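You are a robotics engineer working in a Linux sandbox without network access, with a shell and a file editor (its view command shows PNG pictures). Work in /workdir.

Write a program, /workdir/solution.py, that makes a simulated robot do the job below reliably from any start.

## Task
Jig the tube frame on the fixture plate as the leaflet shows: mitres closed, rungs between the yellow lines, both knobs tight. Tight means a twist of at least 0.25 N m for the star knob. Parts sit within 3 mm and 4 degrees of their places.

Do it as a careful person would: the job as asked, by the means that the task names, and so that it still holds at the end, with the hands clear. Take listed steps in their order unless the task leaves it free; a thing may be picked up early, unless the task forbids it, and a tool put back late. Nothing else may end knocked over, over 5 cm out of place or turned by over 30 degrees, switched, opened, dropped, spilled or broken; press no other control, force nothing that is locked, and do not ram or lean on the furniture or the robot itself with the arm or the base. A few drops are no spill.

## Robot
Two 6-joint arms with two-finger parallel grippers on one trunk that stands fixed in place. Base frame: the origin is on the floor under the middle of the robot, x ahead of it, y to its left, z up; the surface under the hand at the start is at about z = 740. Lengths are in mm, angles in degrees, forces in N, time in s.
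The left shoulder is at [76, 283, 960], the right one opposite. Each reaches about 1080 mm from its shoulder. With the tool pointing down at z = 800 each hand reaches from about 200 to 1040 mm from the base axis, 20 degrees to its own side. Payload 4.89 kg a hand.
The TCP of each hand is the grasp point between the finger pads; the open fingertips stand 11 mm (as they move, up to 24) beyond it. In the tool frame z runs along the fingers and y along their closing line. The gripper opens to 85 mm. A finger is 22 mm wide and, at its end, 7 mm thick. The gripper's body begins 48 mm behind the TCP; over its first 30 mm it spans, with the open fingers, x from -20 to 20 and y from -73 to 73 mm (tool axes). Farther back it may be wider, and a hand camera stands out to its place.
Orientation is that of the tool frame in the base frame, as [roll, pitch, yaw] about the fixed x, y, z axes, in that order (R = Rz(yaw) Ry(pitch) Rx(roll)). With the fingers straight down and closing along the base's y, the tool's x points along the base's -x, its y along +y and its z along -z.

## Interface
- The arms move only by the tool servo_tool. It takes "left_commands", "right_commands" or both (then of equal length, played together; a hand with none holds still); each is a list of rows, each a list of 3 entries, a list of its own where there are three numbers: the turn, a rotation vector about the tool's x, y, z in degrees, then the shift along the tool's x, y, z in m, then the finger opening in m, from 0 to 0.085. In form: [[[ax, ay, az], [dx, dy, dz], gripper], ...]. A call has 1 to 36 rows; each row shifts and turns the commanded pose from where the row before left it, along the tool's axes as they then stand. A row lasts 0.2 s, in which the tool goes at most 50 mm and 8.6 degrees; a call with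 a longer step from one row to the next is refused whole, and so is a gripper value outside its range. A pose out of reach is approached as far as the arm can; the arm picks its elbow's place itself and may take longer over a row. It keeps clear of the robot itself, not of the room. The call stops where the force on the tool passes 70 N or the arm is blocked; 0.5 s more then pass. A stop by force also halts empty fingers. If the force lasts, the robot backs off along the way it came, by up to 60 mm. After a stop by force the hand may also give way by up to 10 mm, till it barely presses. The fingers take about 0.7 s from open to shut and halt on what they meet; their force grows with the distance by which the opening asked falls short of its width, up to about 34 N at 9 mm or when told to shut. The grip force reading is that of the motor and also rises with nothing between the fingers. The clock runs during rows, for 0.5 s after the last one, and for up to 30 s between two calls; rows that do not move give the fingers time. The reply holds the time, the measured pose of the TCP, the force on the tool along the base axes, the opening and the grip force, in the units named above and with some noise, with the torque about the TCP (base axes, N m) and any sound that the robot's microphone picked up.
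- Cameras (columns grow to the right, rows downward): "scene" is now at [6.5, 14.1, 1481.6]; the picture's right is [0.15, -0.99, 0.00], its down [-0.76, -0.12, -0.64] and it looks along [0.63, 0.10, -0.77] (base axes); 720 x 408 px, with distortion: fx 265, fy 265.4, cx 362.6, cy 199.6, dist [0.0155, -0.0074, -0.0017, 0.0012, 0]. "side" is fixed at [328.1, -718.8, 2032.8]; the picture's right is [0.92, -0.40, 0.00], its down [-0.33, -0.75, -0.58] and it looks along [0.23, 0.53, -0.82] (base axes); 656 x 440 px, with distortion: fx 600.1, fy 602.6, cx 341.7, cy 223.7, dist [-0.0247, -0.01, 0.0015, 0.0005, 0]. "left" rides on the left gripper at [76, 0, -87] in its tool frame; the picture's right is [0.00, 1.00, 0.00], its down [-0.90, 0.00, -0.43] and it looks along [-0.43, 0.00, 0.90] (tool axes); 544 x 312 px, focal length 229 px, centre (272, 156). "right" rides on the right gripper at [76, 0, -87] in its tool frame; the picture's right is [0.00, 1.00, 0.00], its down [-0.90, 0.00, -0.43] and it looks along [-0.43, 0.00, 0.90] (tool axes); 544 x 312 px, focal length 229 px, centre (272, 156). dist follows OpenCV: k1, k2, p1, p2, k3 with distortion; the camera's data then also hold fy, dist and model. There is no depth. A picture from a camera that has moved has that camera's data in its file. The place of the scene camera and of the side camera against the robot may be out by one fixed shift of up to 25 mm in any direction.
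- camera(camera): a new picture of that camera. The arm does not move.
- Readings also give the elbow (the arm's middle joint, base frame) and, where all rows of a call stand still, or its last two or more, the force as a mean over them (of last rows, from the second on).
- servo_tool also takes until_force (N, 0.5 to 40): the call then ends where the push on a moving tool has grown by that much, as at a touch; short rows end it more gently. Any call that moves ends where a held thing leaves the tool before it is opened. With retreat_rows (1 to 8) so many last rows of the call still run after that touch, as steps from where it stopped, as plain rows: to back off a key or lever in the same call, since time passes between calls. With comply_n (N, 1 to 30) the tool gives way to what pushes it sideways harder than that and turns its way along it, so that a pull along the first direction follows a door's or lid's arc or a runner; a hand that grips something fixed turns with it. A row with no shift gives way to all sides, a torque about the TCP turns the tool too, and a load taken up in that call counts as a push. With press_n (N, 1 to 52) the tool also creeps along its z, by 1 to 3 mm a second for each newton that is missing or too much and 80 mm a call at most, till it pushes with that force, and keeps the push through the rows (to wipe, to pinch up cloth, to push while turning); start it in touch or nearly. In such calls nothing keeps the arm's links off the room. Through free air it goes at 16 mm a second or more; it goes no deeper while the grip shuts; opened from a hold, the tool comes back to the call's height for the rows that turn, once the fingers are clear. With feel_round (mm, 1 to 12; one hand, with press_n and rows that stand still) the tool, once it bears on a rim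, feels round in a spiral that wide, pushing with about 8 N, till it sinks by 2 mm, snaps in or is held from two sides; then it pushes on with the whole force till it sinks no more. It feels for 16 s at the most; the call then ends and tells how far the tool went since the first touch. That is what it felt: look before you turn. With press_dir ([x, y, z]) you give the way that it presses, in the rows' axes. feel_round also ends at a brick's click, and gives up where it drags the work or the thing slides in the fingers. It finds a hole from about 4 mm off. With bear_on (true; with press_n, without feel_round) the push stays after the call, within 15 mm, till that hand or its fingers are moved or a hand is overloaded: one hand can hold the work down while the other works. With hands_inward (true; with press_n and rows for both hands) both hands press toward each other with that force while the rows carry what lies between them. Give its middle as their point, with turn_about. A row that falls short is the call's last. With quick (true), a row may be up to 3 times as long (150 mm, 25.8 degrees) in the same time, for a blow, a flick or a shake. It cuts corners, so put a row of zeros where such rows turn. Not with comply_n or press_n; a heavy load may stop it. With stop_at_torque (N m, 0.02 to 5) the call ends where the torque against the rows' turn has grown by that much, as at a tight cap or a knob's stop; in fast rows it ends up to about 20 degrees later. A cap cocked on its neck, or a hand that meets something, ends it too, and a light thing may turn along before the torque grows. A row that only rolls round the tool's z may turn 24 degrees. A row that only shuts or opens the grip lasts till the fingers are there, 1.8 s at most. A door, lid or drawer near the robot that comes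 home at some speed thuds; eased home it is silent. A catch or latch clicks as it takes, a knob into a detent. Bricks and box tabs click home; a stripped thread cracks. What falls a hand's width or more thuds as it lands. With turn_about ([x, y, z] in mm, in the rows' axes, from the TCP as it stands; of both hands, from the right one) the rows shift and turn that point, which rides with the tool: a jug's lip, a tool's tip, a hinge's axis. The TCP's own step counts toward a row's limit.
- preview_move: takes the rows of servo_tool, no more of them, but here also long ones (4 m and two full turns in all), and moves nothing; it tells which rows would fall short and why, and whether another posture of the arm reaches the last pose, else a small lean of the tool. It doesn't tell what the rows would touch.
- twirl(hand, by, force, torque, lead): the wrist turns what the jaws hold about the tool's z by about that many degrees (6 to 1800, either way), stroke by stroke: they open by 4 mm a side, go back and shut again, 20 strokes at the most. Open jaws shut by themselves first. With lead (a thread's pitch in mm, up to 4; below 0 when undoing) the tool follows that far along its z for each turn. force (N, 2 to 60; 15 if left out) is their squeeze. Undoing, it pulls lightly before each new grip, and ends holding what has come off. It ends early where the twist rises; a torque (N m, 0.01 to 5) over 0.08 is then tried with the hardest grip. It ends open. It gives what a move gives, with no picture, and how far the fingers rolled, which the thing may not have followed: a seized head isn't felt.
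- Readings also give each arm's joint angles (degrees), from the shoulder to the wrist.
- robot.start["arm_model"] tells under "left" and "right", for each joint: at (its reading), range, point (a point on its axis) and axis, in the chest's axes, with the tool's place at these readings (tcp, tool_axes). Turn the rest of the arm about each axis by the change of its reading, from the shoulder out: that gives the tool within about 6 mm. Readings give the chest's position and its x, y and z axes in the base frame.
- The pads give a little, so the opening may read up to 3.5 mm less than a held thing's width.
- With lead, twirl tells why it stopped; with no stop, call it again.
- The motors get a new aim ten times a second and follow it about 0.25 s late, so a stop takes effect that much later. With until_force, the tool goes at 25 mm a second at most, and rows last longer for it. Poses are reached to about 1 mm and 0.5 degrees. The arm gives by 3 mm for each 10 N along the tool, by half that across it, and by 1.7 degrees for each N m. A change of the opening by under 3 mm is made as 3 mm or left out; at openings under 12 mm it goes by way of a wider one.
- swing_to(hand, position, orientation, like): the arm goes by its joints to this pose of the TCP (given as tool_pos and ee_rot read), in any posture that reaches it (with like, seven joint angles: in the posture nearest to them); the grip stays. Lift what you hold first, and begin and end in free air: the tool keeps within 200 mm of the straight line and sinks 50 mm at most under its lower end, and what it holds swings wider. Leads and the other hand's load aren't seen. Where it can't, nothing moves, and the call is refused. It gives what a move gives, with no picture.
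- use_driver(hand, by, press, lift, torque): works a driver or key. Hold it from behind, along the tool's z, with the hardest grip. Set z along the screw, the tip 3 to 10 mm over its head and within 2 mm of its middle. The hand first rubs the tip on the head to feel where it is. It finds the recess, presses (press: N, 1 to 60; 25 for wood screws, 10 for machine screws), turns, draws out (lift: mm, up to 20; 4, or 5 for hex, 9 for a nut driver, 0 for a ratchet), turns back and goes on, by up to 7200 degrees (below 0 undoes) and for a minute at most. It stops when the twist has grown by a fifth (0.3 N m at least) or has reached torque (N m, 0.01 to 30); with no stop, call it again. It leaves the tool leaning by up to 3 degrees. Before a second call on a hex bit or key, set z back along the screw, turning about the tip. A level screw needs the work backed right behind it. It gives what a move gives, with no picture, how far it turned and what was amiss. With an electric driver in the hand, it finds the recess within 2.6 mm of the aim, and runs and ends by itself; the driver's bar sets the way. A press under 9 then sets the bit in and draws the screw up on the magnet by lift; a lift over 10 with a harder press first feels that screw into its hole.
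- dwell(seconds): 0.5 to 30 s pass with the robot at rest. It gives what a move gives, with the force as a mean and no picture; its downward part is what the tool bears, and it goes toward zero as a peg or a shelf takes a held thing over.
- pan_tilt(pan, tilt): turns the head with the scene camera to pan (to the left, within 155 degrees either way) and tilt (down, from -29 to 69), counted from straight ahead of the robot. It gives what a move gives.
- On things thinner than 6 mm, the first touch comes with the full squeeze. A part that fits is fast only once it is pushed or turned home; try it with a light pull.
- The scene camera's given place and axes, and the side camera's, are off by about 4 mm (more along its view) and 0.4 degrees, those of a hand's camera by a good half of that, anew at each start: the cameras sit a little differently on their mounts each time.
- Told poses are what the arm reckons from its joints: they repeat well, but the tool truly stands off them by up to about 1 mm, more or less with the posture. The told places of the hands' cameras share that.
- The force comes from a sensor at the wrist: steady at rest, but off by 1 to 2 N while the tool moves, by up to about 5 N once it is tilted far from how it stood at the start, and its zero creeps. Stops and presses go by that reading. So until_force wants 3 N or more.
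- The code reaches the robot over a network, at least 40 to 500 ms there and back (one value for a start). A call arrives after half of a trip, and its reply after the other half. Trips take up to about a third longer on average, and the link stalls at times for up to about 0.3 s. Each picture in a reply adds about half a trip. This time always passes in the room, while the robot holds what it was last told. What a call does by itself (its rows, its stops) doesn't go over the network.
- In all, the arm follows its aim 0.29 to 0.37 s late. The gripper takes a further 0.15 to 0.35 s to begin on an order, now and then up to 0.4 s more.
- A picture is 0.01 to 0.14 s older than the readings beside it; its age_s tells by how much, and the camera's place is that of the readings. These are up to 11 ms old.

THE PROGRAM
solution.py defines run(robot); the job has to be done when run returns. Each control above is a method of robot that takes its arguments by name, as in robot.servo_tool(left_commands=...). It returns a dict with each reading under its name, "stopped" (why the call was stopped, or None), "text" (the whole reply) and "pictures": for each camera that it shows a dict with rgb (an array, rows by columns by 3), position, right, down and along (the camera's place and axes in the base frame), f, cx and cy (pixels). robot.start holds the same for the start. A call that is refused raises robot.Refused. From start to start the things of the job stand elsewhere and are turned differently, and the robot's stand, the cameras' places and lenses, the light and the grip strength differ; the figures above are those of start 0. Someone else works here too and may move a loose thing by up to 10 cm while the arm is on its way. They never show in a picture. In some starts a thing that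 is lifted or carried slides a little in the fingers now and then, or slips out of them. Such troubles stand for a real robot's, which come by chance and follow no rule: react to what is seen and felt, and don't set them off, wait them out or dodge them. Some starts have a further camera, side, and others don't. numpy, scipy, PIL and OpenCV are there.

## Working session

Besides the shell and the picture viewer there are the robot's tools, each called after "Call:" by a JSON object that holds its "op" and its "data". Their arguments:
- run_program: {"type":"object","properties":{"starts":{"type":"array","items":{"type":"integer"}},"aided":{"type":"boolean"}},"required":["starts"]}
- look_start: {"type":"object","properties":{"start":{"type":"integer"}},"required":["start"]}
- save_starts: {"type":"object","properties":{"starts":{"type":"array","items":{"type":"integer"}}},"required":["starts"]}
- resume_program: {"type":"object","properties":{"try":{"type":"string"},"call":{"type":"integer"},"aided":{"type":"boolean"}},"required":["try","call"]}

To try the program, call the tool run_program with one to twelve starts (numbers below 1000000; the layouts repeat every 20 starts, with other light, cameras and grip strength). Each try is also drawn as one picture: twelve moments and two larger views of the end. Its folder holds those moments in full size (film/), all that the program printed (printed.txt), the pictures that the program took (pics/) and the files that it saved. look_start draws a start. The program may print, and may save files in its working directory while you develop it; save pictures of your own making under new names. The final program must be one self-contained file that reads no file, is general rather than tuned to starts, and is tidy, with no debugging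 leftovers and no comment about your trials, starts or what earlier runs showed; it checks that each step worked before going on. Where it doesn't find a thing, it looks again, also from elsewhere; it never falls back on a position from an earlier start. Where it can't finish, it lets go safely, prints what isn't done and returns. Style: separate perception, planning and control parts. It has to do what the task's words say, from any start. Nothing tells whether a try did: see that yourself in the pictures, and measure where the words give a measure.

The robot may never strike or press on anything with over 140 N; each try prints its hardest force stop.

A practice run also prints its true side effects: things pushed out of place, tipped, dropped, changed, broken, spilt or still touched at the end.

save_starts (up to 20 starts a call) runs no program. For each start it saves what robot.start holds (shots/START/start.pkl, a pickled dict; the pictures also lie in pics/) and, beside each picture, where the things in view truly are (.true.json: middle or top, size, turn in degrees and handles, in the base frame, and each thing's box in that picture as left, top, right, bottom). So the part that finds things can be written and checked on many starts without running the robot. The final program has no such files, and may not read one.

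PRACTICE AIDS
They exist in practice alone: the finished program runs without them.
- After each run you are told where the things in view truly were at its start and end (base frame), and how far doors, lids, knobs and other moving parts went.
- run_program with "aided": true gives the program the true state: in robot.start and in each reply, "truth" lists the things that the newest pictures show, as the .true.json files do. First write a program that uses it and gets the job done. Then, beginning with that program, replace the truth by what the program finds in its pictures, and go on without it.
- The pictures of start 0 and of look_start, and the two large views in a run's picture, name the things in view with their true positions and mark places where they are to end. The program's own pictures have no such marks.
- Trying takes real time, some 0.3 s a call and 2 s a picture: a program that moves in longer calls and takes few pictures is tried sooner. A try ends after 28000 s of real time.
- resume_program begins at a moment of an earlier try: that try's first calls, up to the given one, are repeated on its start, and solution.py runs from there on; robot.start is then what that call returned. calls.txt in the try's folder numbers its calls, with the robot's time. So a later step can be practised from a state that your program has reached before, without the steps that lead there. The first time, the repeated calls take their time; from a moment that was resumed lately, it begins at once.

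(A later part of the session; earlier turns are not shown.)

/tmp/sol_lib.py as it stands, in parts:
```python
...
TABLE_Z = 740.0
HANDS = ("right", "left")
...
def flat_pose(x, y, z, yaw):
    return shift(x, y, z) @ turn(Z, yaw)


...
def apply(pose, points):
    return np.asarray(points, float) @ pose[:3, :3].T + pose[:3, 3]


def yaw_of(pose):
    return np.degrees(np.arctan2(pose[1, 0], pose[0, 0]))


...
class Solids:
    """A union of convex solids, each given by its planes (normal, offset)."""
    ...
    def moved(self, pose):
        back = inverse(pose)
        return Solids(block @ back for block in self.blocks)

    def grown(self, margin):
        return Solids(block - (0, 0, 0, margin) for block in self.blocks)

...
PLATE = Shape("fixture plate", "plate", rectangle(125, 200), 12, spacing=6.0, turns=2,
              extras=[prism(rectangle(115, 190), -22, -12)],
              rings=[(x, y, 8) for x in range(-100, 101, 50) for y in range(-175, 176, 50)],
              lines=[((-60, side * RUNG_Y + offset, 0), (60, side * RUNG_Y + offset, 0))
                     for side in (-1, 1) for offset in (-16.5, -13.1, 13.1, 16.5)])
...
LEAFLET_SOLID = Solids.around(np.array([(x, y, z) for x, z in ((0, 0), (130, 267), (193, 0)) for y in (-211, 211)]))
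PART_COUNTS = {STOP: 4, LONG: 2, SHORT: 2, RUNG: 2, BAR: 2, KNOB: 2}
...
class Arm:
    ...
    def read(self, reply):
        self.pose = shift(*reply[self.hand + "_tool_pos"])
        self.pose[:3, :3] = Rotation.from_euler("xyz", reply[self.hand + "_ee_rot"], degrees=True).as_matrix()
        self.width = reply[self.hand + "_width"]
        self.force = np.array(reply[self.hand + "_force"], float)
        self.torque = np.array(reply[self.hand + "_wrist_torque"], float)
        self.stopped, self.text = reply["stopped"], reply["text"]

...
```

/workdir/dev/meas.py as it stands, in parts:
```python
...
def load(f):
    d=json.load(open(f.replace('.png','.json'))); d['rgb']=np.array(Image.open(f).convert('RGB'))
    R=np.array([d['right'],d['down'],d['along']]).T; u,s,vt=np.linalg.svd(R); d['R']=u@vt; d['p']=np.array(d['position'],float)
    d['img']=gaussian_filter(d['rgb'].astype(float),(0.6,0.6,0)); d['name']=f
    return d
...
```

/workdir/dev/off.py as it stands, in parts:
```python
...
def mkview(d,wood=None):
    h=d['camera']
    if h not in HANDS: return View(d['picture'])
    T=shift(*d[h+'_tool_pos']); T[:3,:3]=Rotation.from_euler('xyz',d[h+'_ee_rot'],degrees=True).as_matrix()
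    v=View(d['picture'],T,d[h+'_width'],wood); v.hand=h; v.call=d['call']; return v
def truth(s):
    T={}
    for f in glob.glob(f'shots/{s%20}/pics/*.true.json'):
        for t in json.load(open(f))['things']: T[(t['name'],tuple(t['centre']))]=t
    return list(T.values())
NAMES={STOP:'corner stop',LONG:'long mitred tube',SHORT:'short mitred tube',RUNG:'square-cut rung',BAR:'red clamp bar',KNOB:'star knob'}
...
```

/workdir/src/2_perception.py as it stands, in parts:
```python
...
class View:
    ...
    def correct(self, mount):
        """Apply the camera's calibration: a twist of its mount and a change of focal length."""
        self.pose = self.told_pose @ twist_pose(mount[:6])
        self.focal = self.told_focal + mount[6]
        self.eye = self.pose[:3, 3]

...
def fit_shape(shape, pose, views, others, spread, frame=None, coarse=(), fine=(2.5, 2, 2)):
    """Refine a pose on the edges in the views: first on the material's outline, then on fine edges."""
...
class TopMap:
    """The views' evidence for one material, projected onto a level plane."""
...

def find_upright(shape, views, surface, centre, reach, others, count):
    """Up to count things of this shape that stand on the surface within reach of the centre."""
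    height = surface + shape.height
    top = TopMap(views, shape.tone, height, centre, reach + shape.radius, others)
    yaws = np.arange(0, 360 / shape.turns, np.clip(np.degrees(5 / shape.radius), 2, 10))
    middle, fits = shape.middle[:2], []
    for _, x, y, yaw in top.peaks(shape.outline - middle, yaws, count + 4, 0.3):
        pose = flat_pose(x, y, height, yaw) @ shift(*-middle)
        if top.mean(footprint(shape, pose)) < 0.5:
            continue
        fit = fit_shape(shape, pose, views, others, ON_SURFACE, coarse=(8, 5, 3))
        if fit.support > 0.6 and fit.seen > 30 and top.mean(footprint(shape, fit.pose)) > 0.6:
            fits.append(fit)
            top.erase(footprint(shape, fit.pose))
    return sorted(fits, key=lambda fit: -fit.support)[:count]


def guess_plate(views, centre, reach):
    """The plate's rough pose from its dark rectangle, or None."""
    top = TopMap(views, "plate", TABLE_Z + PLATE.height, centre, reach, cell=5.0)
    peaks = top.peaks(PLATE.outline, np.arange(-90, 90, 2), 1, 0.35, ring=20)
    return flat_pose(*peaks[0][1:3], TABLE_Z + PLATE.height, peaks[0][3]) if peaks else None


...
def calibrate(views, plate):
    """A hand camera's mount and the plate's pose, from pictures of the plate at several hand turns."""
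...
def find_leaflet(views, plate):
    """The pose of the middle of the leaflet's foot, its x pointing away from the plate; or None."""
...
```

```bash
cd /workdir && cat dev/rec.py dev/t_survey.py dev/off.py dev/t1.py dev/mont.py lay.py; ls runs; ls shots/0; cat shots/0/pics/*scene*.true.json | head -c 3000
```

```text
# ---- development only
import pickle as _pickle, time as _time
class _Rec:
    def __init__(s, robot):
        s.r = robot; s.start = robot.start; s.Refused = robot.Refused; s.n = 0; s.last = dict(robot.start); s.shots = []
    def __getattr__(s, name):
        def call(**kw):
            rep = getattr(s.r, name)(**kw); s.n += 1
            s.last.update({k: v for k, v in rep.items() if k != 'pictures'})
            if name == 'camera':
                d = {k: v for k, v in s.last.items() if k not in ('pictures', 'arm_model', 'text')}
                d.update(call=s.n, camera=kw['camera'], picture=rep['pictures'][kw['camera']], note=_note[0], truth=rep.get('truth'))
                s.shots.append(d)
            elif rep.get('stopped') and 'as much as was asked' not in rep['stopped']:
                print('   [%d] %s stopped: %s' % (s.n, name, rep['stopped'][:150]))
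            for line in rep['text'].split('\n'):
                if 'sound' in line or 'heard' in line or 'short' in line: print('   [%d] %s' % (s.n, line[:200]))
            return rep
        return call
_note = [None]
_run = run
def run(robot):
    global _rec
    np.set_printoptions(precision=2, suppress=True, linewidth=200)
    _rec = _Rec(robot)
    try:
        _run(_rec)
    finally:
        _pickle.dump({'start': robot.start, 'shots': _rec.shots}, open('shots.pkl', 'wb'))
def run(robot):
    arms = {h: Arm(robot, h) for h in HANDS}
    for h, a in arms.items():
        a.move(hand_pose((420, SIDE[h] * 480, 1050), 0))
    scene = View(robot.camera(camera="scene")["pictures"]["scene"])
    plate = guess_plate([scene], (700, 0), 500)
    print(plate[:3, 3], yaw_of(plate))
    for h, a in arms.items():
        s = SIDE[h]
        for point, yaw, pitch in (((-60, s * 40, 310), 0, -8), ((-40, s * 130, 220), -s * 80, 0), ((-190, s * 60, 170), 0, 15), ((-60, -s * 10, 230), s * 80, -15),
                                  ((110, s * 120, 300), 0, 0), ((60, s * 330, 320), -s * 90, -12), ((40, s * 520, 320), -s * 90, -12), ((-170, s * 330, 320), 0, -12), ((140, s * 380, 320), 0, -5)):
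            pose = camera_pose(apply(plate, point), yaw, pitch)
            print(h, point, a.kinematics.reaches(pose), end=' ')
            while not a.kinematics.reaches(pose):
                pose = shift(*(10 * unit((a.kinematics.base - pose[:3, 3]) * (1, 1, 0)))) @ pose
            a.move(pose, rest=1)
            print(pose_twist(inverse(pose) @ a.pose))
            a.look()
        a.move(hand_pose((420, s * 480, 1050), 0))
import sys,pickle,json,glob,time; sys.path.insert(0,'dev'); sys.path.insert(0,'.')
import numpy as np, cv2
np.set_printoptions(precision=2,suppress=True,linewidth=200)
src=''.join(open(f).read() for f in sorted(glob.glob('src/[0-9]*.py')))
open('/tmp/sol_lib.py','w').write(src); sys.path.insert(0,'/tmp')
from sol_lib import *
import sol_lib as S
from mont import mont
def mkview(d,wood=None):
    h=d['camera']
    if h not in HANDS: return View(d['picture'])
    T=shift(*d[h+'_tool_pos']); T[:3,:3]=Rotation.from_euler('xyz',d[h+'_ee_rot'],degrees=True).as_matrix()
    v=View(d['picture'],T,d[h+'_width'],wood); v.hand=h; v.call=d['call']; return v
def truth(s):
    T={}
    for f in glob.glob(f'shots/{s%20}/pics/*.true.json'):
        for t in json.load(open(f))['things']: T[(t['name'],tuple(t['centre']))]=t
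    return list(T.values())
NAMES={STOP:'corner stop',LONG:'long mitred tube',SHORT:'short mitred tube',RUNG:'square-cut rung',BAR:'red clamp bar',KNOB:'star knob'}
def draw(v,items,k=2,others=Solids(),gamma=1):
    im=cv2.resize(v.rgb,None,fx=k,fy=k,interpolation=cv2.INTER_CUBIC)
    if gamma!=1: im=(255*(im/255.)**gamma).astype(np.uint8)
    for sh,p in items:
        ch,_=edge_choice(v,sh,p,False); P=apply(p,sh.points); ch=ch&v.shows(P)
        ch[ch]=~(sh.solids.grown(-.4).moved(p)+others+v.fingers.grown(1)).hide(v.eye,P[ch])
        for u in v.project(P[ch]): cv2.circle(im,(int(round((u[0]+.5)*k-.5)),int(round((u[1]+.5)*k-.5))),0 if k<3 else 1,(0,255,0),-1)
    return im
from off import *
for s in map(int,sys.argv[1:]):
    D=pickle.load(open(f'runs/006_start{s}/shots.pkl','rb')); V=[mkview(d) for d in D['shots']]
    t=time.time(); plate=guess_plate(V[:1],(700,0),500); H={h:[v for v in V[1:] if v.hand==h] for h in HANDS}
    plate=guess_plate(H['right'][:1],plate[:3,3],330)
    f=fit_shape(PLATE,plate,H['right'][:1],Solids(),(30,30,5,.5,.5,10),coarse=(8,4),fine=(5,3,2)); plate=f.pose
    plate=flat_pose(*plate[:2,3],762,yaw_of(plate))
    for h in HANDS:
        m,p,sp=calibrate(H[h][:4],plate); print(s,h,m,p[:3,3],round(yaw_of(p),2),round(sp,3),round(f.support,2))
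        for v in H[h]: v.correct(m)
        print('    drift',[pose_twist(inverse(p)@register_plate(v,p,Solids()).pose)[[0,1,2,5]] for v in H[h][:5]])
    plate=p; print('  t',round(time.time()-t,1)); t=time.time()
    leaf=find_leaflet(V[1:],plate); print('  leaflet',leaf[:2,3],yaw_of(leaf),round(time.time()-t,1))
    others=PLATE.solids.moved(plate)+LEAFLET_SOLID.moved(leaf); T=truth(s); items=[(PLATE,plate)]
    for sh,n in PART_COUNTS.items():
        t=time.time(); fs=find_upright(sh,V[1:],TABLE_Z,plate[:3,3]+(50,0,0),580,others,n+1); o=[]
        for f in fs:
            c=apply(f.pose,sh.middle); tt=min((x for x in T if x['name']==NAMES[sh]),key=lambda x:np.linalg.norm(c-x['centre']))
            o.append('%s %.1f s%.2f n%d'%((c-tt['centre'])[:2].round(1),(yaw_of(f.pose)-tt['yaw']+15)%30-15,f.support,f.seen)); items.append((sh,f.pose))
        for f in fs: others+=sh.solids.moved(f.pose)
        print('  ',sh.name,len(fs)==n,' | '.join(o),round(time.time()-t,1))
    ims=[draw(v,items,1,others.grown(-.5)) for v in V[1:]]
    for im,v in zip(ims,V[1:]):
        P=apply(leaf,[(0,-210,0),(0,210,0),(130,210,267),(130,-210,267)]); P=np.vstack([np.linspace(P[i-1],P[i],60) for i in range(4)]); P=P[v.shows(P)]
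        for u in v.project(P): cv2.circle(im,(int(u[0]),int(u[1])),1,(255,0,255),-1)
    mont([ims[i] for i in (0,2,4,5,8,13,14,15,17)],f'pics/s{s}.png',3)
import sys
from PIL import Image
def mont(files,out,cols=2,scale=1.0):
    ims=[Image.open(f).convert('RGB') if isinstance(f,str) else Image.fromarray(f) for f in files]
    w=max(i.width for i in ims);h=max(i.height for i in ims)
    w=int(w*scale);h=int(h*scale)
    M=Image.new('RGB',(w*cols,h*((len(ims)+cols-1)//cols)))
    for k,i in enumerate(ims): M.paste(i.resize((int(i.width*scale),int(i.height*scale)),Image.LANCZOS),((k%cols)*w,(k//cols)*h))
    M.save(out)
if __name__=='__main__': mont(sys.argv[4:],sys.argv[1],int(sys.argv[2]),float(sys.argv[3]))
import json,glob,pickle
import numpy as np
from PIL import Image
for s in range(20):
    T={}
    for f in glob.glob(f'shots/{s}/pics/*.true.json'):
        for t in json.load(open(f))['things']:
            T[(t['name'],tuple(t['centre']))]=t
    st=pickle.load(open(f'shots/{s}/start.pkl','rb'))
    print('start',s,list(st['pictures']),st['left_tool_pos'],st['right_tool_pos'],st['chest position'],st['head pan, tilt'])
    by={}
    for k,t in sorted(T.items()): by.setdefault(t['name'],[]).append(t)
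    for n,l in by.items(): print('   ',n,l[0]['size'],[(int(t['centre'][0]),int(t['centre'][1]),int(t['centre'][2]),int(t['yaw'])) for t in l])
for k in range(2):
    im=Image.new('RGB',(720*2,408*5))
    for i in range(10):
        st=pickle.load(open(f'shots/{k*10+i}/start.pkl','rb'))
        im.paste(Image.fromarray(st['pictures']['scene']['rgb']),((i%2)*720,(i//2)*408))
    im.save(f'pics/mont{k}.png')
002_start1
003_start18
004_start18
005_start18
006_start10
006_start15
006_start16
006_start17
006_start5
006_start7
pics
start.pkl
{"time_s": 0.0, "things": [{"name": "corner stop", "centre": [460.0, -152.0, 756.0], "size": [74.0, 74.0, 31.0], "yaw": 140.0, "tilt": 0, "foot_top_z": [740.0, 771.0], "box": [422, 234, 458, 257]}, {"name": "corner stop", "centre": [803.0, -384.0, 756.0], "size": [74.0, 74.0, 31.0], "yaw": 123.0, "tilt": 0, "foot_top_z": [740.0, 771.0], "box": [484, 164, 514, 182]}, {"name": "corner stop", "centre": [674.0, -358.0, 756.0], "size": [74.0, 74.0, 31.0], "yaw": -150.0, "tilt": 0, "foot_top_z": [740.0, 771.0], "box": [491, 183, 514, 208]}, {"name": "corner stop", "centre": [697.0, -221.0, 756.0], "size": [74.0, 74.0, 31.0], "yaw": -77.0, "tilt": 0, "foot_top_z": [740.0, 771.0], "box": [443, 177, 471, 196]}, {"name": "long mitred tube", "centre": [618.0, 286.0, 752.0], "size": [324.0, 25.0, 25.0], "yaw": 3.0, "tilt": 0, "foot_top_z": [740.0, 765.0], "box": [301, 157, 326, 228]}, {"name": "short mitred tube", "centre": [569.0, 422.0, 752.0], "size": [174.0, 25.0, 25.0], "yaw": 3.0, "tilt": 0, "foot_top_z": [740.0, 765.0], "box": [263, 174, 284, 216]}, {"name": "square-cut rung", "centre": [807.0, 421.0, 752.0], "size": [124.0, 25.0, 25.0], "yaw": 9.0, "tilt": 0, "foot_top_z": [740.0, 765.0], "box": [288, 139, 300, 163]}, {"name": "red clamp bar",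 "centre": [859.0, 147.0, 746.0], "size": [170.0, 26.0, 12.0], "yaw": -94.0, "tilt": 0, "foot_top_z": [740.0, 752.0], "box": [342, 145, 383, 157]}, {"name": "long mitred tube", "centre": [731.0, 359.0, 752.0], "size": [324.0, 25.0, 25.0], "yaw": -4.0, "tilt": 0, "foot_top_z": [740.0, 765.0], "box": [286, 137, 320, 199]}, {"name": "short mitred tube", "centre": [643.0, 518.0, 752.0], "size": [174.0, 25.0, 25.0], "yaw": -14.0, "tilt": 0, "foot_top_z": [740.0, 765.0], "box": [240, 161, 272, 196]}, {"name": "square-cut rung", "centre": [881.0, 484.0, 752.0], "size": [124.0, 25.0, 25.0], "yaw": -13.0, "tilt": 0, "foot_top_z": [740.0, 765.0], "box": [274, 127, 296, 150]}, {"name": "red clamp bar", "centre": [845.0, -55.0, 746.0], "size": [170.0, 26.0, 12.0], "yaw": -90.0, "tilt": 0, "foot_top_z": [740.0, 752.0], "box": [389, 152, 432, 163]}, {"name": "star knob", "centre": [783.0, -170.0, 753.0], "size": [39.0, 39.0, 26.0], "yaw": -22.0, "tilt": 0, "foot_top_z": [740.0, 766.0], "box": [436, 164, 447, 174]}, {"name": "star knob", "centre": [796.0, -268.0, 753.0], "size": [39.0, 39.0, 26.0], "yaw": 60.0, "tilt": 0, "foot_top_z": [740.0, 766.0], "box": [462, 164, 473, 174]}]}
```

View /workdir/start0/pics/000_scene.png

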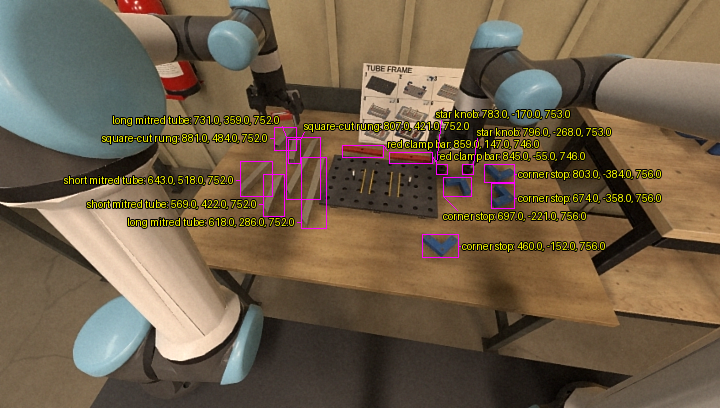

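```bash
cd /workdir && python3 lay.py | cut -c1-230; ls pics | head -80
```

```text
start 0 ['scene', 'right', 'left', 'side'] [630.3, 351.1, 1019.8] [544.9, -131.5, 1006.9] [-0.1, 0.1, 959.9] [8.7, 50.2]
    corner stop [74.0, 74.0, 31.0] [(460, -152, 756, 140), (674, -358, 756, -150), (697, -221, 756, -77), (803, -384, 756, 123)]
    long mitred tube [324.0, 25.0, 25.0] [(618, 286, 752, 3), (731, 359, 752, -4)]
    red clamp bar [170.0, 26.0, 12.0] [(845, -55, 746, -90), (859, 147, 746, -94)]
    short mitred tube [174.0, 25.0, 25.0] [(569, 422, 752, 3), (643, 518, 752, -14)]
    square-cut rung [124.0, 25.0, 25.0] [(807, 421, 752, 9), (881, 484, 752, -13)]
    star knob [39.0, 39.0, 26.0] [(783, -170, 753, -22), (796, -268, 753, 60)]
start 1 ['scene', 'right', 'left', 'side'] [531.3, 178.5, 1047.1] [590.8, -298.6, 1075.6] [-0.1, 0.0, 960.0] [4.2, 47.0]
    corner stop [74.0, 74.0, 31.0] [(522, -329, 756, 23), (735, -313, 756, 79), (744, -458, 756, 162), (889, -452, 756, 115)]
    long mitred tube [324.0, 25.0, 25.0] [(797, 305, 752, -1), (866, 355, 752, -2)]
    red clamp bar [170.0, 26.0, 12.0] [(933, -79, 746, -96), (956, 134, 746, -95)]
    short mitred tube [174.0, 25.0, 25.0] [(730, 412, 752, 4), (742, 518, 752, 4)]
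    square-cut rung [124.0, 25.0, 25.0] [(906, 492, 752, -29), (971, 406, 752, -4)]
    star knob [39.0, 39.0, 26.0] [(852, -220, 753, -69), (964, -216, 753, -124)]
start 2 ['scene', 'right', 'left', 'side'] [503.3, 329.7, 1090.0] [533.1, -173.1, 1013.6] [0.1, -0.0, 960.0] [13.7, 52.4]
    corner stop [74.0, 74.0, 31.0] [(435, -32, 756, 1), (441, -253, 756, -116), (558, -153, 756, 162), (620, -275, 756, 168)]
    long mitred tube [324.0, 25.0, 25.0] [(657, 402, 752, 2), (694, 347, 752, -1)]
    red clamp bar [170.0, 26.0, 12.0] [(842, -16, 746, -85), (842, 211, 746, -88)]
    short mitred tube [174.0, 25.0, 25.0] [(601, 555, 752, 30), (654, 455, 752, -1)]
    square-cut rung [124.0, 25.0, 25.0] [(835, 462, 752, -1), (860, 544, 752, -14)]
    star knob [39.0, 39.0, 26.0] [(710, -139, 753, -59), (900, -323, 753, 141)]
start 3 ['scene', 'right', 'left', 'side'] [566.7, 292.6, 1100.9] [538.7, -257.6, 1023.0] [-0.0, -0.1, 960.0] [1.0, 46.5]
    corner stop [74.0, 74.0, 31.0] [(543, -431, 756, -8), (641, -261, 756, -136), (750, -416, 756, 159), (780, -223, 756, -47)]
    long mitred tube [324.0, 25.0, 25.0] [(733, 286, 752, 4), (760, 351, 752, 3)]
    red clamp bar [170.0, 26.0, 12.0] [(935, 159, 746, 92), (940, -66, 746, -76)]
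    short mitred tube [174.0, 25.0, 25.0] [(649, 503, 752, 1), (692, 412, 752, 2)]
    square-cut rung [124.0, 25.0, 25.0] [(886, 531, 752, 25), (926, 411, 752, -1)]
    star knob [39.0, 39.0, 26.0] [(872, -202, 753, -84), (972, -338, 753, -26)]
start 4 ['scene', 'right', 'left', 'side'] [539.1, 153.4, 1075.0] [555.4, -316.7, 1066.1] [-0.1, 0.1, 960.0] [-7.2, 48.7]
    corner stop [74.0, 74.0, 31.0] [(440, -481, 756, 13), (469, -349, 756, -117), (607, -468, 756, -85), (712, -504, 756, 161)]
    long mitred tube [324.0, 25.0, 25.0] [(767, 149, 752, 6), (795, 217, 752, -2)]
    red clamp bar [170.0, 26.0, 12.0] [(844, -197, 746, -87), (854, 4, 746, -84)]
    short mitred tube [174.0, 25.0, 25.0] [(622, 349, 752, 21), (640, 264, 752, 0)]
    square-cut rung [124.0, 25.0, 25.0] [(851, 274, 752, 5), (889, 336, 752, 8)]
    star knob [39.0, 39.0, 26.0] [(715, -327, 753, -115), (841, -472, 753, 81)]
start 5 ['scene', 'right', 'left', 'side'] [601.8, 413.8, 1020.3] [584.0, -198.4, 1061.2] [-0.0, -0.1, 960.1] [4.8, 49.6]
    corner stop [74.0, 74.0, 31.0] [(500, -126, 756, 43), (544, -384, 756, 54), (648, -183, 756, -27), (991, -293, 756, 99)]
    long mitred tube [324.0, 25.0, 25.0] [(632, 402, 752, 2), (797, 334, 752, 3)]
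    red clamp bar [170.0, 26.0, 12.0] [(858, 184, 746, -86), (861, -55, 746, -104)]
    short mitred tube [174.0, 25.0, 25.0] [(596, 552, 752, -9), (616, 476, 752, 2)]
    square-cut rung [124.0, 25.0, 25.0] [(770, 580, 752, -16), (797, 461, 752, -2)]
    star knob [39.0, 39.0, 26.0] [(748, -179, 753, -113), (821, -259, 753, -57)]
start 6 ['scene', 'right', 'left', 'side'] [603.9, 221.9, 1057.1] [611.7, -436.4, 1009.0] [-0.0, -0.1, 960.2] [-0.2, 47.3]
    corner stop [74.0, 74.0, 31.0] [(526, -449, 756, -6), (596, -296, 756, -78), (711, -325, 756, 74), (753, -482, 756, 62)]
    long mitred tube [324.0, 25.0, 25.0] [(701, 269, 752, 1), (711, 186, 752, 4)]
    red clamp bar [170.0, 26.0, 12.0] [(888, -188, 746, -94), (913, 64, 746, -89)]
    short mitred tube [174.0, 25.0, 25.0] [(612, 375, 752, -173), (690, 314, 752, 0)]
    square-cut rung [124.0, 25.0, 25.0] [(815, 451, 752, -179), (953, 269, 752, -29)]
    star knob [39.0, 39.0, 26.0] [(833, -334, 753, -132), (904, -382, 753, 36)]
start 7 ['scene', 'right', 'left', 'side'] [567.4, 175.2, 1070.0] [608.1, -400.6, 1036.1] [-0.0, -0.1, 960.0] [-9.2, 46.8]
    corner stop [74.0, 74.0, 31.0] [(476, -405, 756, -110), (644, -535, 756, -92), (705, -352, 756, -134), (946, -405, 756, 31)]
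    long mitred tube [324.0, 25.0, 25.0] [(725, 140, 752, 3), (771, 204, 752, 4)]
    red clamp bar [170.0, 26.0, 12.0] [(834, 16, 746, -103), (837, -230, 746, -99)]
    short mitred tube [174.0, 25.0, 25.0] [(620, 268, 752, 1), (700, 362, 752, 0)]
    square-cut rung [124.0, 25.0, 25.0] [(845, 268, 752, -1), (920, 330, 752, 1)]
    star knob [39.0, 39.0, 26.0] [(807, -383, 753, -89), (826, -463, 753, 93)]
start 8 ['scene', 'right', 'left', 'side'] [712.3, 360.7, 1008.0] [656.4, -334.4, 1037.8] [0.0, 0.1, 959.9] [1.4, 44.4]
    corner stop [74.0, 74.0, 31.0] [(641, -344, 756, 83), (656, -188, 756, -125), (773, -416, 756, 157), (773, -227, 756, -76)]
    long mitred tube [324.0, 25.0, 25.0] [(775, 350, 752, 6), (788, 286, 752, 2)]
    red clamp bar [170.0, 26.0, 12.0] [(885, -64, 746, -92), (896, 140, 746, -86)]
    short mitred tube [174.0, 25.0, 25.0] [(671, 419, 752, 4), (671, 476, 752, -1)]
    square-cut rung [124.0, 25.0, 25.0] [(872, 501, 752, 31), (948, 418, 752, -5)]
    star knob [39.0, 39.0, 26.0] [(865, -209, 753, 85), (972, -341, 753, 125)]
start 9 ['scene', 'right', 'left', 'side'] [529.7, 183.0, 1112.0] [576.8, -191.7, 1087.5] [0.0, 0.0, 960.0] [4.5, 51.5]
    corner stop [74.0, 74.0, 31.0] [(451, -259, 756, -85), (674, -409, 756, 179), (687, -275, 756, 124), (878, -384, 756, -176)]
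    long mitred tube [324.0, 25.0, 25.0] [(710, 310, 752, -2), (720, 228, 752, 4)]
    red clamp bar [170.0, 26.0, 12.0] [(834, -109, 746, -97), (868, 78, 746, -91)]
    short mitred tube [174.0, 25.0, 25.0] [(581, 375, 752, -3), (642, 464, 752, -25)]
    square-cut rung [124.0, 25.0, 25.0] [(756, 371, 752, 9), (894, 443, 752, 15)]
    star knob [39.0, 39.0, 26.0] [(826, -506, 753, -142), (884, -248, 753, -122)]
start 10 ['scene', 'right', 'left', 'side'] [609.3, 297.1, 1103.0] [669.9, -269.5, 1047.5] [-0.1, 0.0, 960.0] [8.3, 46.9]
    corner stop [74.0, 74.0, 31.0] [(553, -175, 756, -100), (662, -158, 756, -102), (704, -320, 756, 85), (761, -174, 756, 90)]
    long mitred tube [324.0, 25.0, 25.0] [(765, 407, 752, 0), (786, 361, 752, 0)]
    red clamp bar [170.0, 26.0, 12.0] [(891, 7, 746, -88), (896, 199, 746, -90)]
    short mitred tube [174.0, 25.0, 25.0] [(613, 553, 752, 19), (663, 453, 752, -177)]
    square-cut rung [124.0, 25.0, 25.0] [(888, 470, 752, -5), (895, 565, 752, 21)]
    star knob [39.0, 39.0, 26.0] [(881, -187, 753, -59), (964, -288, 753, -69)]
start 11 ['scene', 'right', 'left', 'side'] [547.4, 266.0, 1041.1] [579.9, -238.0, 1073.6] [-0.0, 0.1, 960.0] [5.7, 51.6]
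    corner stop [74.0, 74.0, 31.0] [(419, -115, 756, -155), (584, -301, 756, 45), (912, -230, 756, -35), (925, -373, 756, -151)]
    long mitred tube [324.0, 25.0, 25.0] [(698, 301, 752, 1), (779, 357, 752, -2)]
    red clamp bar [170.0, 26.0, 12.0] [(838, -76, 746, -89), (867, 126, 746, -89)]
    short mitred tube [174.0, 25.0, 25.0] [(541, 500, 752, 4), (581, 421, 752, -3)]
    square-cut rung [124.0, 25.0, 25.0] [(807, 418, 752, 9), (882, 488, 752, 4)]
    star knob [39.0, 39.0, 26.0] [(749, -276, 753, -2), (824, -307, 753, -91)]
start 12 ['scene', 'right', 'left', 'side'] [533.5, 172.8, 1039.4] [577.0, -347.4, 1098.5] [-0.2, -0.1, 960.0] [-7.7, 47.9]
    corner stop [74.0, 74.0, 31.0] [(513, -431, 756, 175), (517, -178, 756, 160), (632, -431, 756, 12), (634, -310, 756, -4)]
    long mitred tube [324.0, 25.0, 25.0] [(750, 211, 752, 1), (770, 262, 752, 0)]
    red clamp bar [170.0, 26.0, 12.0] [(903, -195, 746, -99), (917, 11, 746, -91)]
    short mitred tube [174.0, 25.0, 25.0] [(630, 381, 752, -2), (663, 316, 752, -9)]
    square-cut rung [124.0, 25.0, 25.0] [(896, 307, 752, 0), (896, 405, 752, 30)]
    star knob [39.0, 39.0, 26.0] [(745, -394, 753, 39), (1017, -410, 753, -19)]
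start 13 ['scene', 'right', 'left', 'side'] [661.8, 279.3, 1011.2] [514.2, -222.9, 1007.2] [-0.1, 0.2, 960.2] [-4.2, 47.7]
    corner stop [74.0, 74.0, 31.0] [(526, -317, 756, 67), (597, -468, 756, -108), (669, -279, 756, -105), (924, -365, 756, 43)]
    long mitred tube [324.0, 25.0, 25.0] [(732, 251, 752, 0), (748, 297, 752, 0)]
    red clamp bar [170.0, 26.0, 12.0] [(873, 84, 746, -97), (877, -163, 746, 96)]
    short mitred tube [174.0, 25.0, 25.0] [(579, 362, 752, 1), (619, 412, 752, 1)]
    square-cut rung [124.0, 25.0, 25.0] [(758, 351, 752, -10), (919, 421, 752, -34)]
    star knob [39.0, 39.0, 26.0] [(748, -402, 753, 155), (762, -287, 753, -99)]
start 14 ['scene', 'right', 'left', 'side'] [659.3, 329.8, 1029.1] [602.9, -202.3, 1059.4] [0.0, 0.0, 959.8] [7.7, 49.5]
    corner stop [74.0, 74.0, 31.0] [(532, -363, 756, -44), (679, -359, 756, -86), (858, -392, 756, -10), (910, -248, 756, 160)]
    long mitred tube [324.0, 25.0, 25.0] [(649, 412, 752, -2), (724, 361, 752, 1)]
    red clamp bar [170.0, 26.0, 12.0] [(842, -13, 746, -80), (851, 242, 746, -106)]
    short mitred tube [174.0, 25.0, 25.0] [(583, 555, 752, -7), (624, 474, 752, 1)]
    square-cut rung [124.0, 25.0, 25.0] [(823, 464, 752, -3), (842, 531, 752, 13)]
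    star knob [39.0, 39.0, 26.0] [(746, -203, 753, 10), (777, -308, 753, -83)]
start 15 ['scene', 'right', 'left', 'side'] [632.4, 298.6, 1106.8] [574.3, -158.8, 1074.4] [-0.0, -0.1, 960.0] [4.4, 48.5]
    corner stop [74.0, 74.0, 31.0] [(527, -264, 756, -24), (724, -225, 756, 90), (744, -370, 756, -5), (997, -226, 756, 87)]
    long mitred tube [324.0, 25.0, 25.0] [(769, 284, 752, -2), (788, 348, 752, 4)]
    red clamp bar [170.0, 26.0, 12.0] [(947, -67, 746, 71), (1096, 388, 746, -99)]
    short mitred tube [174.0, 25.0, 25.0] [(647, 504, 752, 17), (700, 420, 752, -7)]
    square-cut rung [124.0, 25.0, 25.0] [(835, 495, 752, 0), (890, 413, 752, -11)]
    star knob [39.0, 39.0, 26.0] [(855, -336, 753, -23), (912, -224, 753, -103)]
start 16 ['scene', 'right', 'left', 'side'] [556.6, 212.7, 1009.7] [524.1, -198.6, 1095.0] [-0.0, 0.1, 960.2] [0.5, 46.5]
    corner stop [74.0, 74.0, 31.0] [(552, -338, 756, -112), (671, -382, 756, -121), (809, -258, 756, -114), (819, -429, 756, 127)]
    long mitred tube [324.0, 25.0, 25.0] [(803, 308, 752, -1), (808, 245, 752, 6)]
    red clamp bar [170.0, 26.0, 12.0] [(948, -120, 746, -82), (952, 89, 746, -98)]
    short mitred tube [174.0, 25.0, 25.0] [(685, 428, 752, 2), (705, 368, 752, 3)]
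    square-cut rung [124.0, 25.0, 25.0] [(888, 440, 752, 1), (946, 374, 752, -5)]
    star knob [39.0, 39.0, 26.0] [(951, -268, 753, 15), (1051, -268, 753, 71)]
start 17 ['scene', 'right', 'left', 'side'] [640.7, 230.9, 1007.8] [660.6, -392.7, 1073.7] [-0.1, -0.0, 960.1] [0.9, 48.4]
    corner stop [74.0, 74.0, 31.0] [(531, -339, 756, -145), (685, -295, 756, -51), (716, -478, 756, -71), (974, -329, 756, -155)]
    long mitred tube [324.0, 25.0, 25.0] [(684, 311, 752, 1), (733, 242, 752, -4)]
    red clamp bar [170.0, 26.0, 12.0] [(842, 106, 746, -104), (844, -105, 746, -71)]
    short mitred tube [174.0, 25.0, 25.0] [(604, 370, 752, -6), (626, 431, 752, 4)]
    square-cut rung [124.0, 25.0, 25.0] [(845, 360, 752, -3), (852, 440, 752, -31)]
    star knob [39.0, 39.0, 26.0] [(801, -266, 753, -113), (865, -368, 753, -86)]
start 18 ['scene', 'right', 'left', 'side'] [524.0, 199.1, 1028.9] [670.1, -231.7, 1043.8] [-0.0, 0.1, 960.0] [-5.0, 48.7]
    corner stop [74.0, 74.0, 31.0] [(480, -199, 756, 72), (552, -498, 756, -156), (677, -461, 756, 50), (715, -259, 756, 19)]
    long mitred tube [324.0, 25.0, 25.0] [(688, 247, 752, 4), (691, 311, 752, 3)]
    red clamp bar [170.0, 26.0, 12.0] [(853, 86, 746, -91), (855, -151, 746, 100)]
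    short mitred tube [174.0, 25.0, 25.0] [(635, 470, 752, 15), (640, 377, 752, 0)]
    square-cut rung [124.0, 25.0, 25.0] [(812, 376, 752, 1), (826, 446, 752, -10)]
    star knob [39.0, 39.0, 26.0] [(835, -281, 753, -84), (840, -365, 753, -160)]
    tube frame leaflet [420.0, 193.0, 265.0] [(1007, -66, 873, -92)]
start 19 ['scene', 'right', 'left', 'side'] [610.9, 276.6, 1103.0] [560.1, -300.7, 1042.8] [0.2, -0.0, 960.1] [0.5, 47.3]
    corner stop [74.0, 74.0, 31.0] [(564, -326, 756, -63), (725, -365, 756, 107), (932, -485, 756, 96), (1009, -388, 756, -88)]
    long mitred tube [324.0, 25.0, 25.0] [(692, 199, 752, 4), (779, 266, 752, 2)]
    red clamp bar [170.0, 26.0, 12.0] [(891, -130, 746, -87), (898, 61, 746, -87)]
    short mitred tube [174.0, 25.0, 25.0] [(690, 314, 752, 0), (695, 422, 752, -161)]
    square-cut rung [124.0, 25.0, 25.0] [(872, 314, 752, 0), (905, 405, 752, 19)]
    star knob [39.0, 39.0, 26.0] [(843, -290, 753, -66), (923, -389, 753, -83)]
a.png
b.png
mont0.png
mont1.png
s10.png
s15.png
s16.png
s17.png
s5.png
s7.png
```

View /workdir/pics/s16.png

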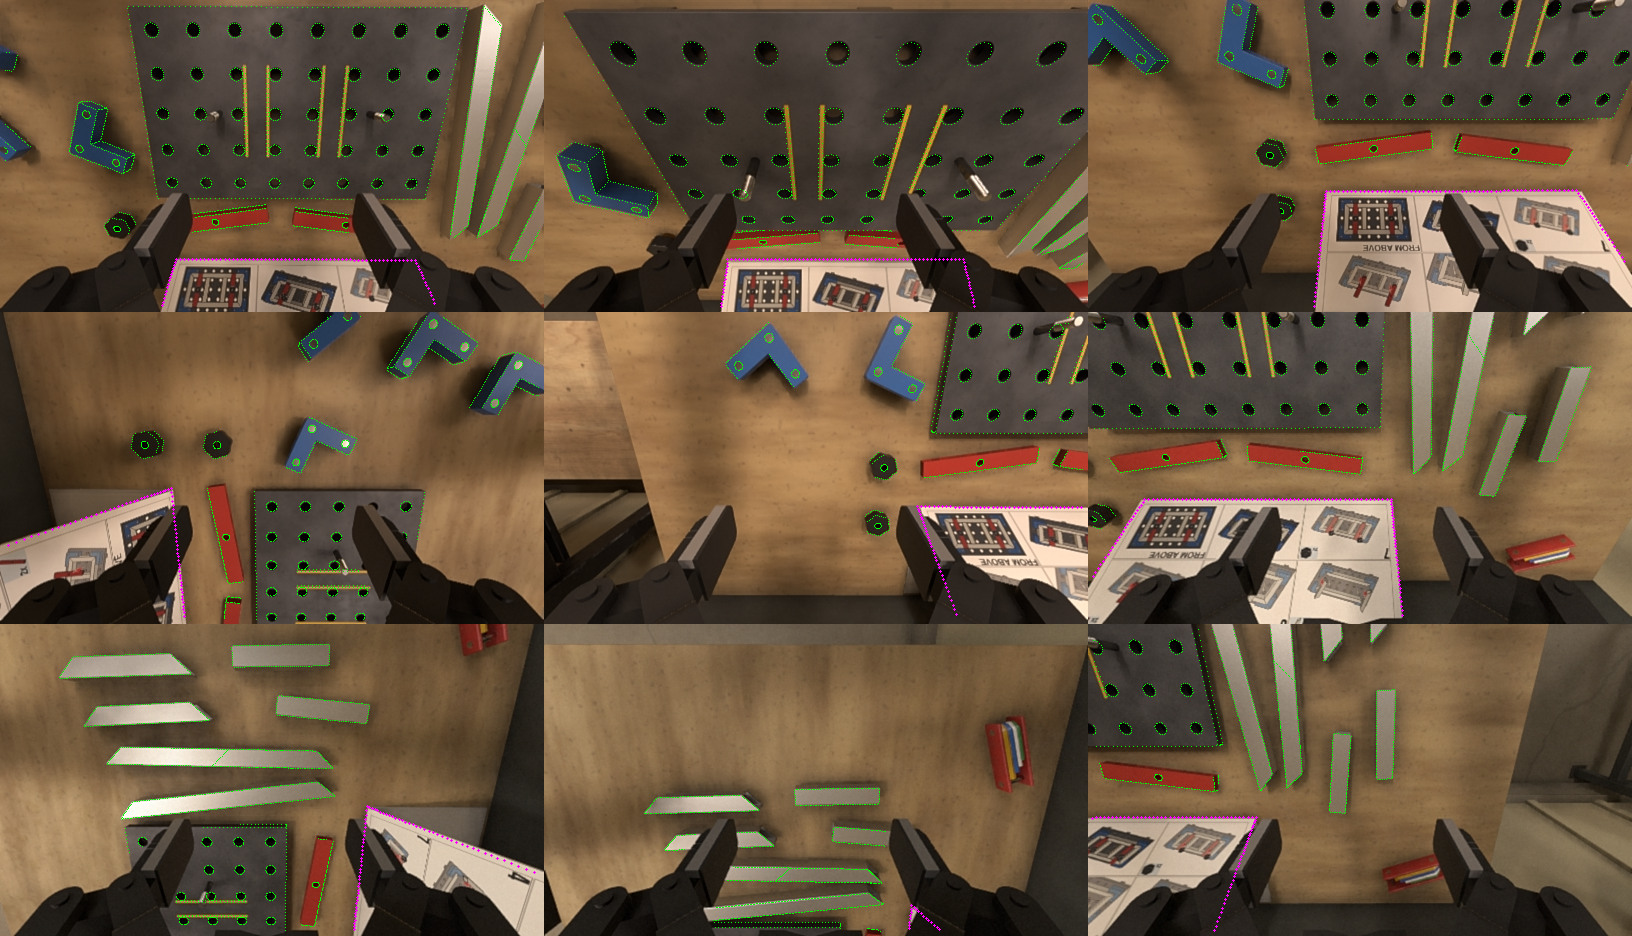

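```bash
cd /workdir && ls runs/005_start18 runs/005_start18/film | head -40; cat runs/005_start18/calls.txt | head -20; ls dev; python3 - <<'E'
import pickle
st=pickle.load(open('shots/0/start.pkl','rb'))
print(st.keys()); print(st['arm_model']['right']); print(st['text'][:1500])
E
```

```text
runs/005_start18:
calls.txt
film
film.png
pics
printed.txt
solution.py

runs/005_start18/film:
00_0s.png
01_5s.png
02_20s.png
03_26s.png
04_36s.png
05_41s.png
06_52s.png
07_57s.png
08_69s.png
09_75s.png
10_89s.png
11_91s.png
1 1.6 s servo_tool
2 2.7 s dwell
3 4.3 s servo_tool
4 5.5 s dwell
5 6.6 s dwell
6 10.4 s servo_tool
7 11.6 s dwell
8 12.7 s dwell
9 19.7 s servo_tool
10 20.9 s dwell
11 22.0 s dwell
12 25.8 s servo_tool
13 26.9 s dwell
14 28.1 s dwell
15 29.1 s servo_tool
16 30.1 s servo_tool
17 31.1 s servo_tool
18 32.1 s servo_tool
19 33.1 s servo_tool
20 34.1 s servo_tool
base.py
col.py
kin.py
m1.py
m2.py
m3.py
m_right.npy
meas.py
mont.py
off.py
rec.py
t1.py
t_survey.py
dict_keys(['stopped', 'text', 'clock', 'left_tool_pos', 'left_ee_rot', 'left_force', 'left_wrist_torque', 'left_width', 'left_finger_force', 'left_joint angles', 'left_elbow', 'right_tool_pos', 'right_ee_rot', 'right_force', 'right_wrist_torque', 'right_width', 'right_finger_force', 'right_joint angles', 'right_elbow', 'chest position', 'chest axes', 'head pan, tilt', 'pictures', 'arm_model'])
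{'at': [17.0, 10.55, 0.0, 98.67, 109.21, 89.99, 16.99], 'range': [[-170.0, 170.0], [-95.0, 112.0], [0.0, 0.0], [2.0, 164.0], [-66.0, 273.0], [-170.0, 170.0], [-175.0, 175.0]], 'point': [[60.0, -420.0, 0.0], [19.6, -288.0, 0.0], [19.6, -288.0, 0.0], [132.3, -390.6, 417.8], [486.3, -282.3, 288.8], [449.2, -160.9, 288.8], [544.8, -131.6, 188.8]], 'axis': [[0.0, 0.0, 1.0], [-0.2924, 0.9563, 0.0], [0.0, 0.0, 0.0], [-0.2924, 0.9563, 0.0], [0.2924, -0.9563, 0.0], [-0.9563, -0.2924, 0.0001], [-0.0001, 0.0001, -1.0]], 'slides': [False, False, False, False, False, False, False], 'tcp': [544.8, -131.6, 46.8], 'tool_axes': [[-1.0, -0.0002, 0.0001], [-0.0002, 1.0, 0.0001], [-0.0001, 0.0001, -1.0]]}
clock: 0.0
left_tool_pos: [630.3, 351.1, 1019.8]
left_ee_rot: [-180.0, 0.0, 180.0]
left_force: [0.0, 0.0, 0.0]
left_wrist_torque: [0.0, 0.0, 0.0]
left_width: 85.2
left_finger_force: 0.0
left_joint angles: [-6.6, 11.4, 0.0, 95.6, 107.0, 90.0, -6.6]
left_elbow: [144.1, 422.9, 1377.2]
right_tool_pos: [544.9, -131.5, 1006.9]
right_ee_rot: [-180.0, 0.0, -180.0]
right_force: [0.0, 0.0, 0.0]
right_wrist_torque: [0.0, 0.0, 0.0]
right_width: 85.2
right_finger_force: 0.2
right_joint angles: [17.0, 10.5, 0.0, 98.7, 109.2, 90.0, 17.0]
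right_elbow: [132.1, -390.7, 1377.9]
chest position: [-0.1, 0.1, 959.9]
chest axes: [[1.0, 0.0, 0.0], [0.0, 1.0, 0.0], [0.0, 0.0, 1.0]]
head pan, tilt: [8.7, 50.2]
```

```bash
cd /workdir && python3 - <<'E'
import re
p='src/2_perception.py'; s=open(p).read()
s=s.replace('''def find_upright(shape, views, surface, centre, reach, others, count):
    """Up to count things of this shape that stand on the surface within reach of the centre."""
    height = surface + shape.height
    top = TopMap(views, shape.tone, height, centre, reach + shape.radius, others)
''','''def find_upright(shape, views, surface, centre, reach, others, count):
    """Up to count things of this shape that stand on the surface within reach of the centre."""
    height = surface + shape.height
    top = TopMap(views, shape.tone, height, centre, reach + shape.radius, others.grown(0.5))
''')
open(p,'w').write(s)
E
cat > dev/t2.py <<'E'
from off import *
import pickle
out={}
for s in map(int,sys.argv[1:]):
    D=pickle.load(open(f'runs/006_start{s}/shots.pkl','rb')); V=[mkview(d) for d in D['shots']]
    plate=guess_plate(V[:1],(700,0),500); H={h:[v for v in V[1:] if v.hand==h] for h in HANDS}
    plate=guess_plate(H['right'][:1],plate[:3,3],330)
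    f=fit_shape(PLATE,plate,H['right'][:1],Solids(),(30,30,5,.5,.5,10),coarse=(8,4),fine=(5,3,2)); plate=f.pose
    plate=flat_pose(*plate[:2,3],762,yaw_of(plate))
    for h in HANDS:
        m,p,sp=calibrate(H[h][:4],plate)
        for v in H[h]: v.correct(m)
    plate=p
    leaf=find_leaflet(V[1:],plate); print(s,plate[:2,3],'leaflet',leaf[:2,3]-plate[:2,3],yaw_of(leaf))
    others=PLATE.solids.moved(plate)+LEAFLET_SOLID.moved(leaf); T=truth(s); items=[]
    for sh,n in PART_COUNTS.items():
        fs=find_upright(sh,V[1:],TABLE_Z,plate[:3,3]+(50,0,0),580,others,n+1); o=[]
        for f in fs:
            c=apply(f.pose,sh.middle); tt=min((x for x in T if x['name']==NAMES[sh]),key=lambda x:np.linalg.norm(c-x['centre']))
            o.append('%s %.1f s%.2f'%((c-tt['centre'])[:2].round(1),(yaw_of(f.pose)-tt['yaw']+45)%360-45,f.support)); items.append((sh.name,f.pose))
        for f in fs: others+=sh.solids.moved(f.pose)
        print('  ',sh.name,len(fs)==n,' | '.join(o))
    out[s]=(plate,leaf,items)
pickle.dump(out,open('dev/found.pkl','wb'))
E
python3 dev/t2.py 5 7 10 15 16 17; python3 - <<'E'
import json,glob
names=set()
for f in glob.glob('/workdir/shots/*/pics/*.true.json'):
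    for t in json.load(open(f))['things']: names.add(t['name'])
print(names)
E
```

```text
5 [674.85  99.91] leaflet [ 244.   -114.17] -2.034550666809082
   corner stop True [-1.  -0.4] 180.4 s0.93 | [-0.8 -0.4] 180.1 s0.91 | [-0.3  0. ] 179.7 s0.91 | [-0.5 -0.6] 180.1 s0.91
   long tube True [0.  0.2] 180.2 s1.00 | [-0.6 -0.6] 179.8 s0.98
   short tube True [ 0.6 -0.2] 180.2 s1.00 | [ 0.4 -0.4] 179.7 s1.00
   rung True [ 0.5 -0.6] 179.7 s1.00 | [ 0.5 -0. ] 180.2 s0.97
   clamp bar True [-1.1 -0.3] 180.1 s1.00 | [-0.3  0.2] 180.1 s0.99
   star knob True [-0.4 -0. ] 119.5 s0.96 | [-0.6 -0.2] 60.1 s0.95
7 [674.77 -99.79] leaflet [241.    -0.25] -0.05122181773185729
   corner stop True [0.6 0.8] 180.6 s1.00 | [0.8 1.2] 180.0 s0.94 | [0.2 1.1] 180.3 s0.86 | [0.6 1.1] 180.5 s0.84
   long tube True [-0.3 -0.2] 180.4 s0.98 | [0.3 0.5] 180.3 s0.96
   short tube True [-0.3  0.5] 179.5 s1.00 | [ 0.5 -0.2] 179.4 s0.98
   rung True [-0.6 -0.1] -0.2 s0.93 | [-0.  -0.5] 0.6 s0.93
   clamp bar True [0.5 0.7] 180.2 s0.95 | [0.  0.4] 180.0 s0.82
   star knob True [1.2 1. ] 121.1 s0.94 | [1.2 1. ] 300.1 s0.89
10 [724.91  99.91] leaflet [211.   -42.88] -1.1807411909103394
   corner stop True [0.2 1.1] 179.5 s0.97 | [0.6 0.4] 179.5 s0.87 | [ 0.1 -0.2] 180.3 s0.80 | [ 0.3 -0.3] 180.1 s0.78
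   long tube True [ 0.  -0.1] 179.4 s0.98 | [ 0.5 -0. ] 179.9 s0.91
   short tube True [-0.2  0.1] 179.8 s1.00 | [0.8 0.1] 180.3 s0.91
   rung True [ 0.2 -0.8] 179.6 s0.96 | [-0.  -0.2] -0.3 s0.92
   clamp bar True [ 0.6 -0.5] 180.4 s0.88 | [0.5 0.1] 179.9 s0.83
   star knob True [ 0.3 -0.5] 60.0 s0.89 | [ 0.1 -0.2] 120.3 s0.77
15 [774.43  49.91] leaflet [238.    -0.57] -0.1158464178442955
   corner stop True [-1.4 -0.9] 180.1 s0.97 | [-1.4 -0. ] 180.1 s0.90 | [-1.5  0.1] 180.1 s0.82 | [-2.  -0.2] 179.9 s0.76
   long tube True [-0.3 -0.6] 179.6 s0.94 | [-0.6  0.1] 179.9 s0.90
   short tube True [-0.1  0.1] 180.3 s1.00 | [ 0.  -0.2] 179.6 s0.99
   rung True [-0.5  0.3] 0.2 s1.00 | [-0.3 -0.7] 179.7 s0.95
   clamp bar True [ 0.  -0.7] 180.4 s1.00 | [-1.5 -0.7] 0.1 s0.91
   star knob True [-1.6 -0.8] 121.5 s0.91 | [-1.8  0.2] 60.9 s0.89
16 [774.86   0.2 ] leaflet [256.   14.6] -0.08176905661821364
   corner stop True [-0.6  1.6] 179.6 s0.95 | [-0.5  0.9] 180.7 s0.94 | [-0.7  1.3] 180.5 s0.87 | [-1.3  1.1] 180.4 s0.82
   long tube True [0.4 0.7] 180.3 s0.89 | [0.4 0.5] 179.8 s0.88
   short tube True [0.3 0.3] 179.5 s1.00 | [0.2 0.4] 179.7 s0.99
   rung False [ 0.6 -0.1] -0.3 s1.00 | [-0.3 -0.3] 179.7 s0.95 | [ -361.5 -1011.1] 4.7 s0.66
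   clamp bar True [-1.4  1.2] 180.2 s0.99 | [-0.5  0.8] 180.1 s0.95
   star knob True [-1.   0.8] 0.2 s0.92 | [-1.4  0.8] 299.6 s0.83
17 [674.25   0.  ] leaflet [247.   -21.04] -2.0078423023223877
   corner stop True [ 0.7 -0.3] 180.5 s0.88 | [ 0.6 -0.1] 180.1 s0.84 | [0.9 0.6] 179.6 s0.82 | [ 1.7 -0.8] 180.4 s0.78
   long tube True [-0.7 -0.7] 179.9 s0.97 | [-0.5 -0.1] 179.6 s0.96
   short tube True [-0.9 -0.1] 179.9 s0.99 | [-0.8 -0.8] 179.6 s0.96
   rung True [-0.7 -0.9] 179.6 s0.97 | [-0.5 -0.5] 179.9 s0.89
   clamp bar True [ 0.8 -0.6] 180.3 s0.81 | [-0.5 -0.6] 179.9 s0.69
   star knob True [ 1.  -0.3] 119.9 s0.89 | [ 1.3 -0.9] 120.3 s0.86
{'short mitred tube', 'tube frame leaflet', 'long mitred tube', 'red clamp bar', 'star knob', 'corner stop', 'square-cut rung'}
```

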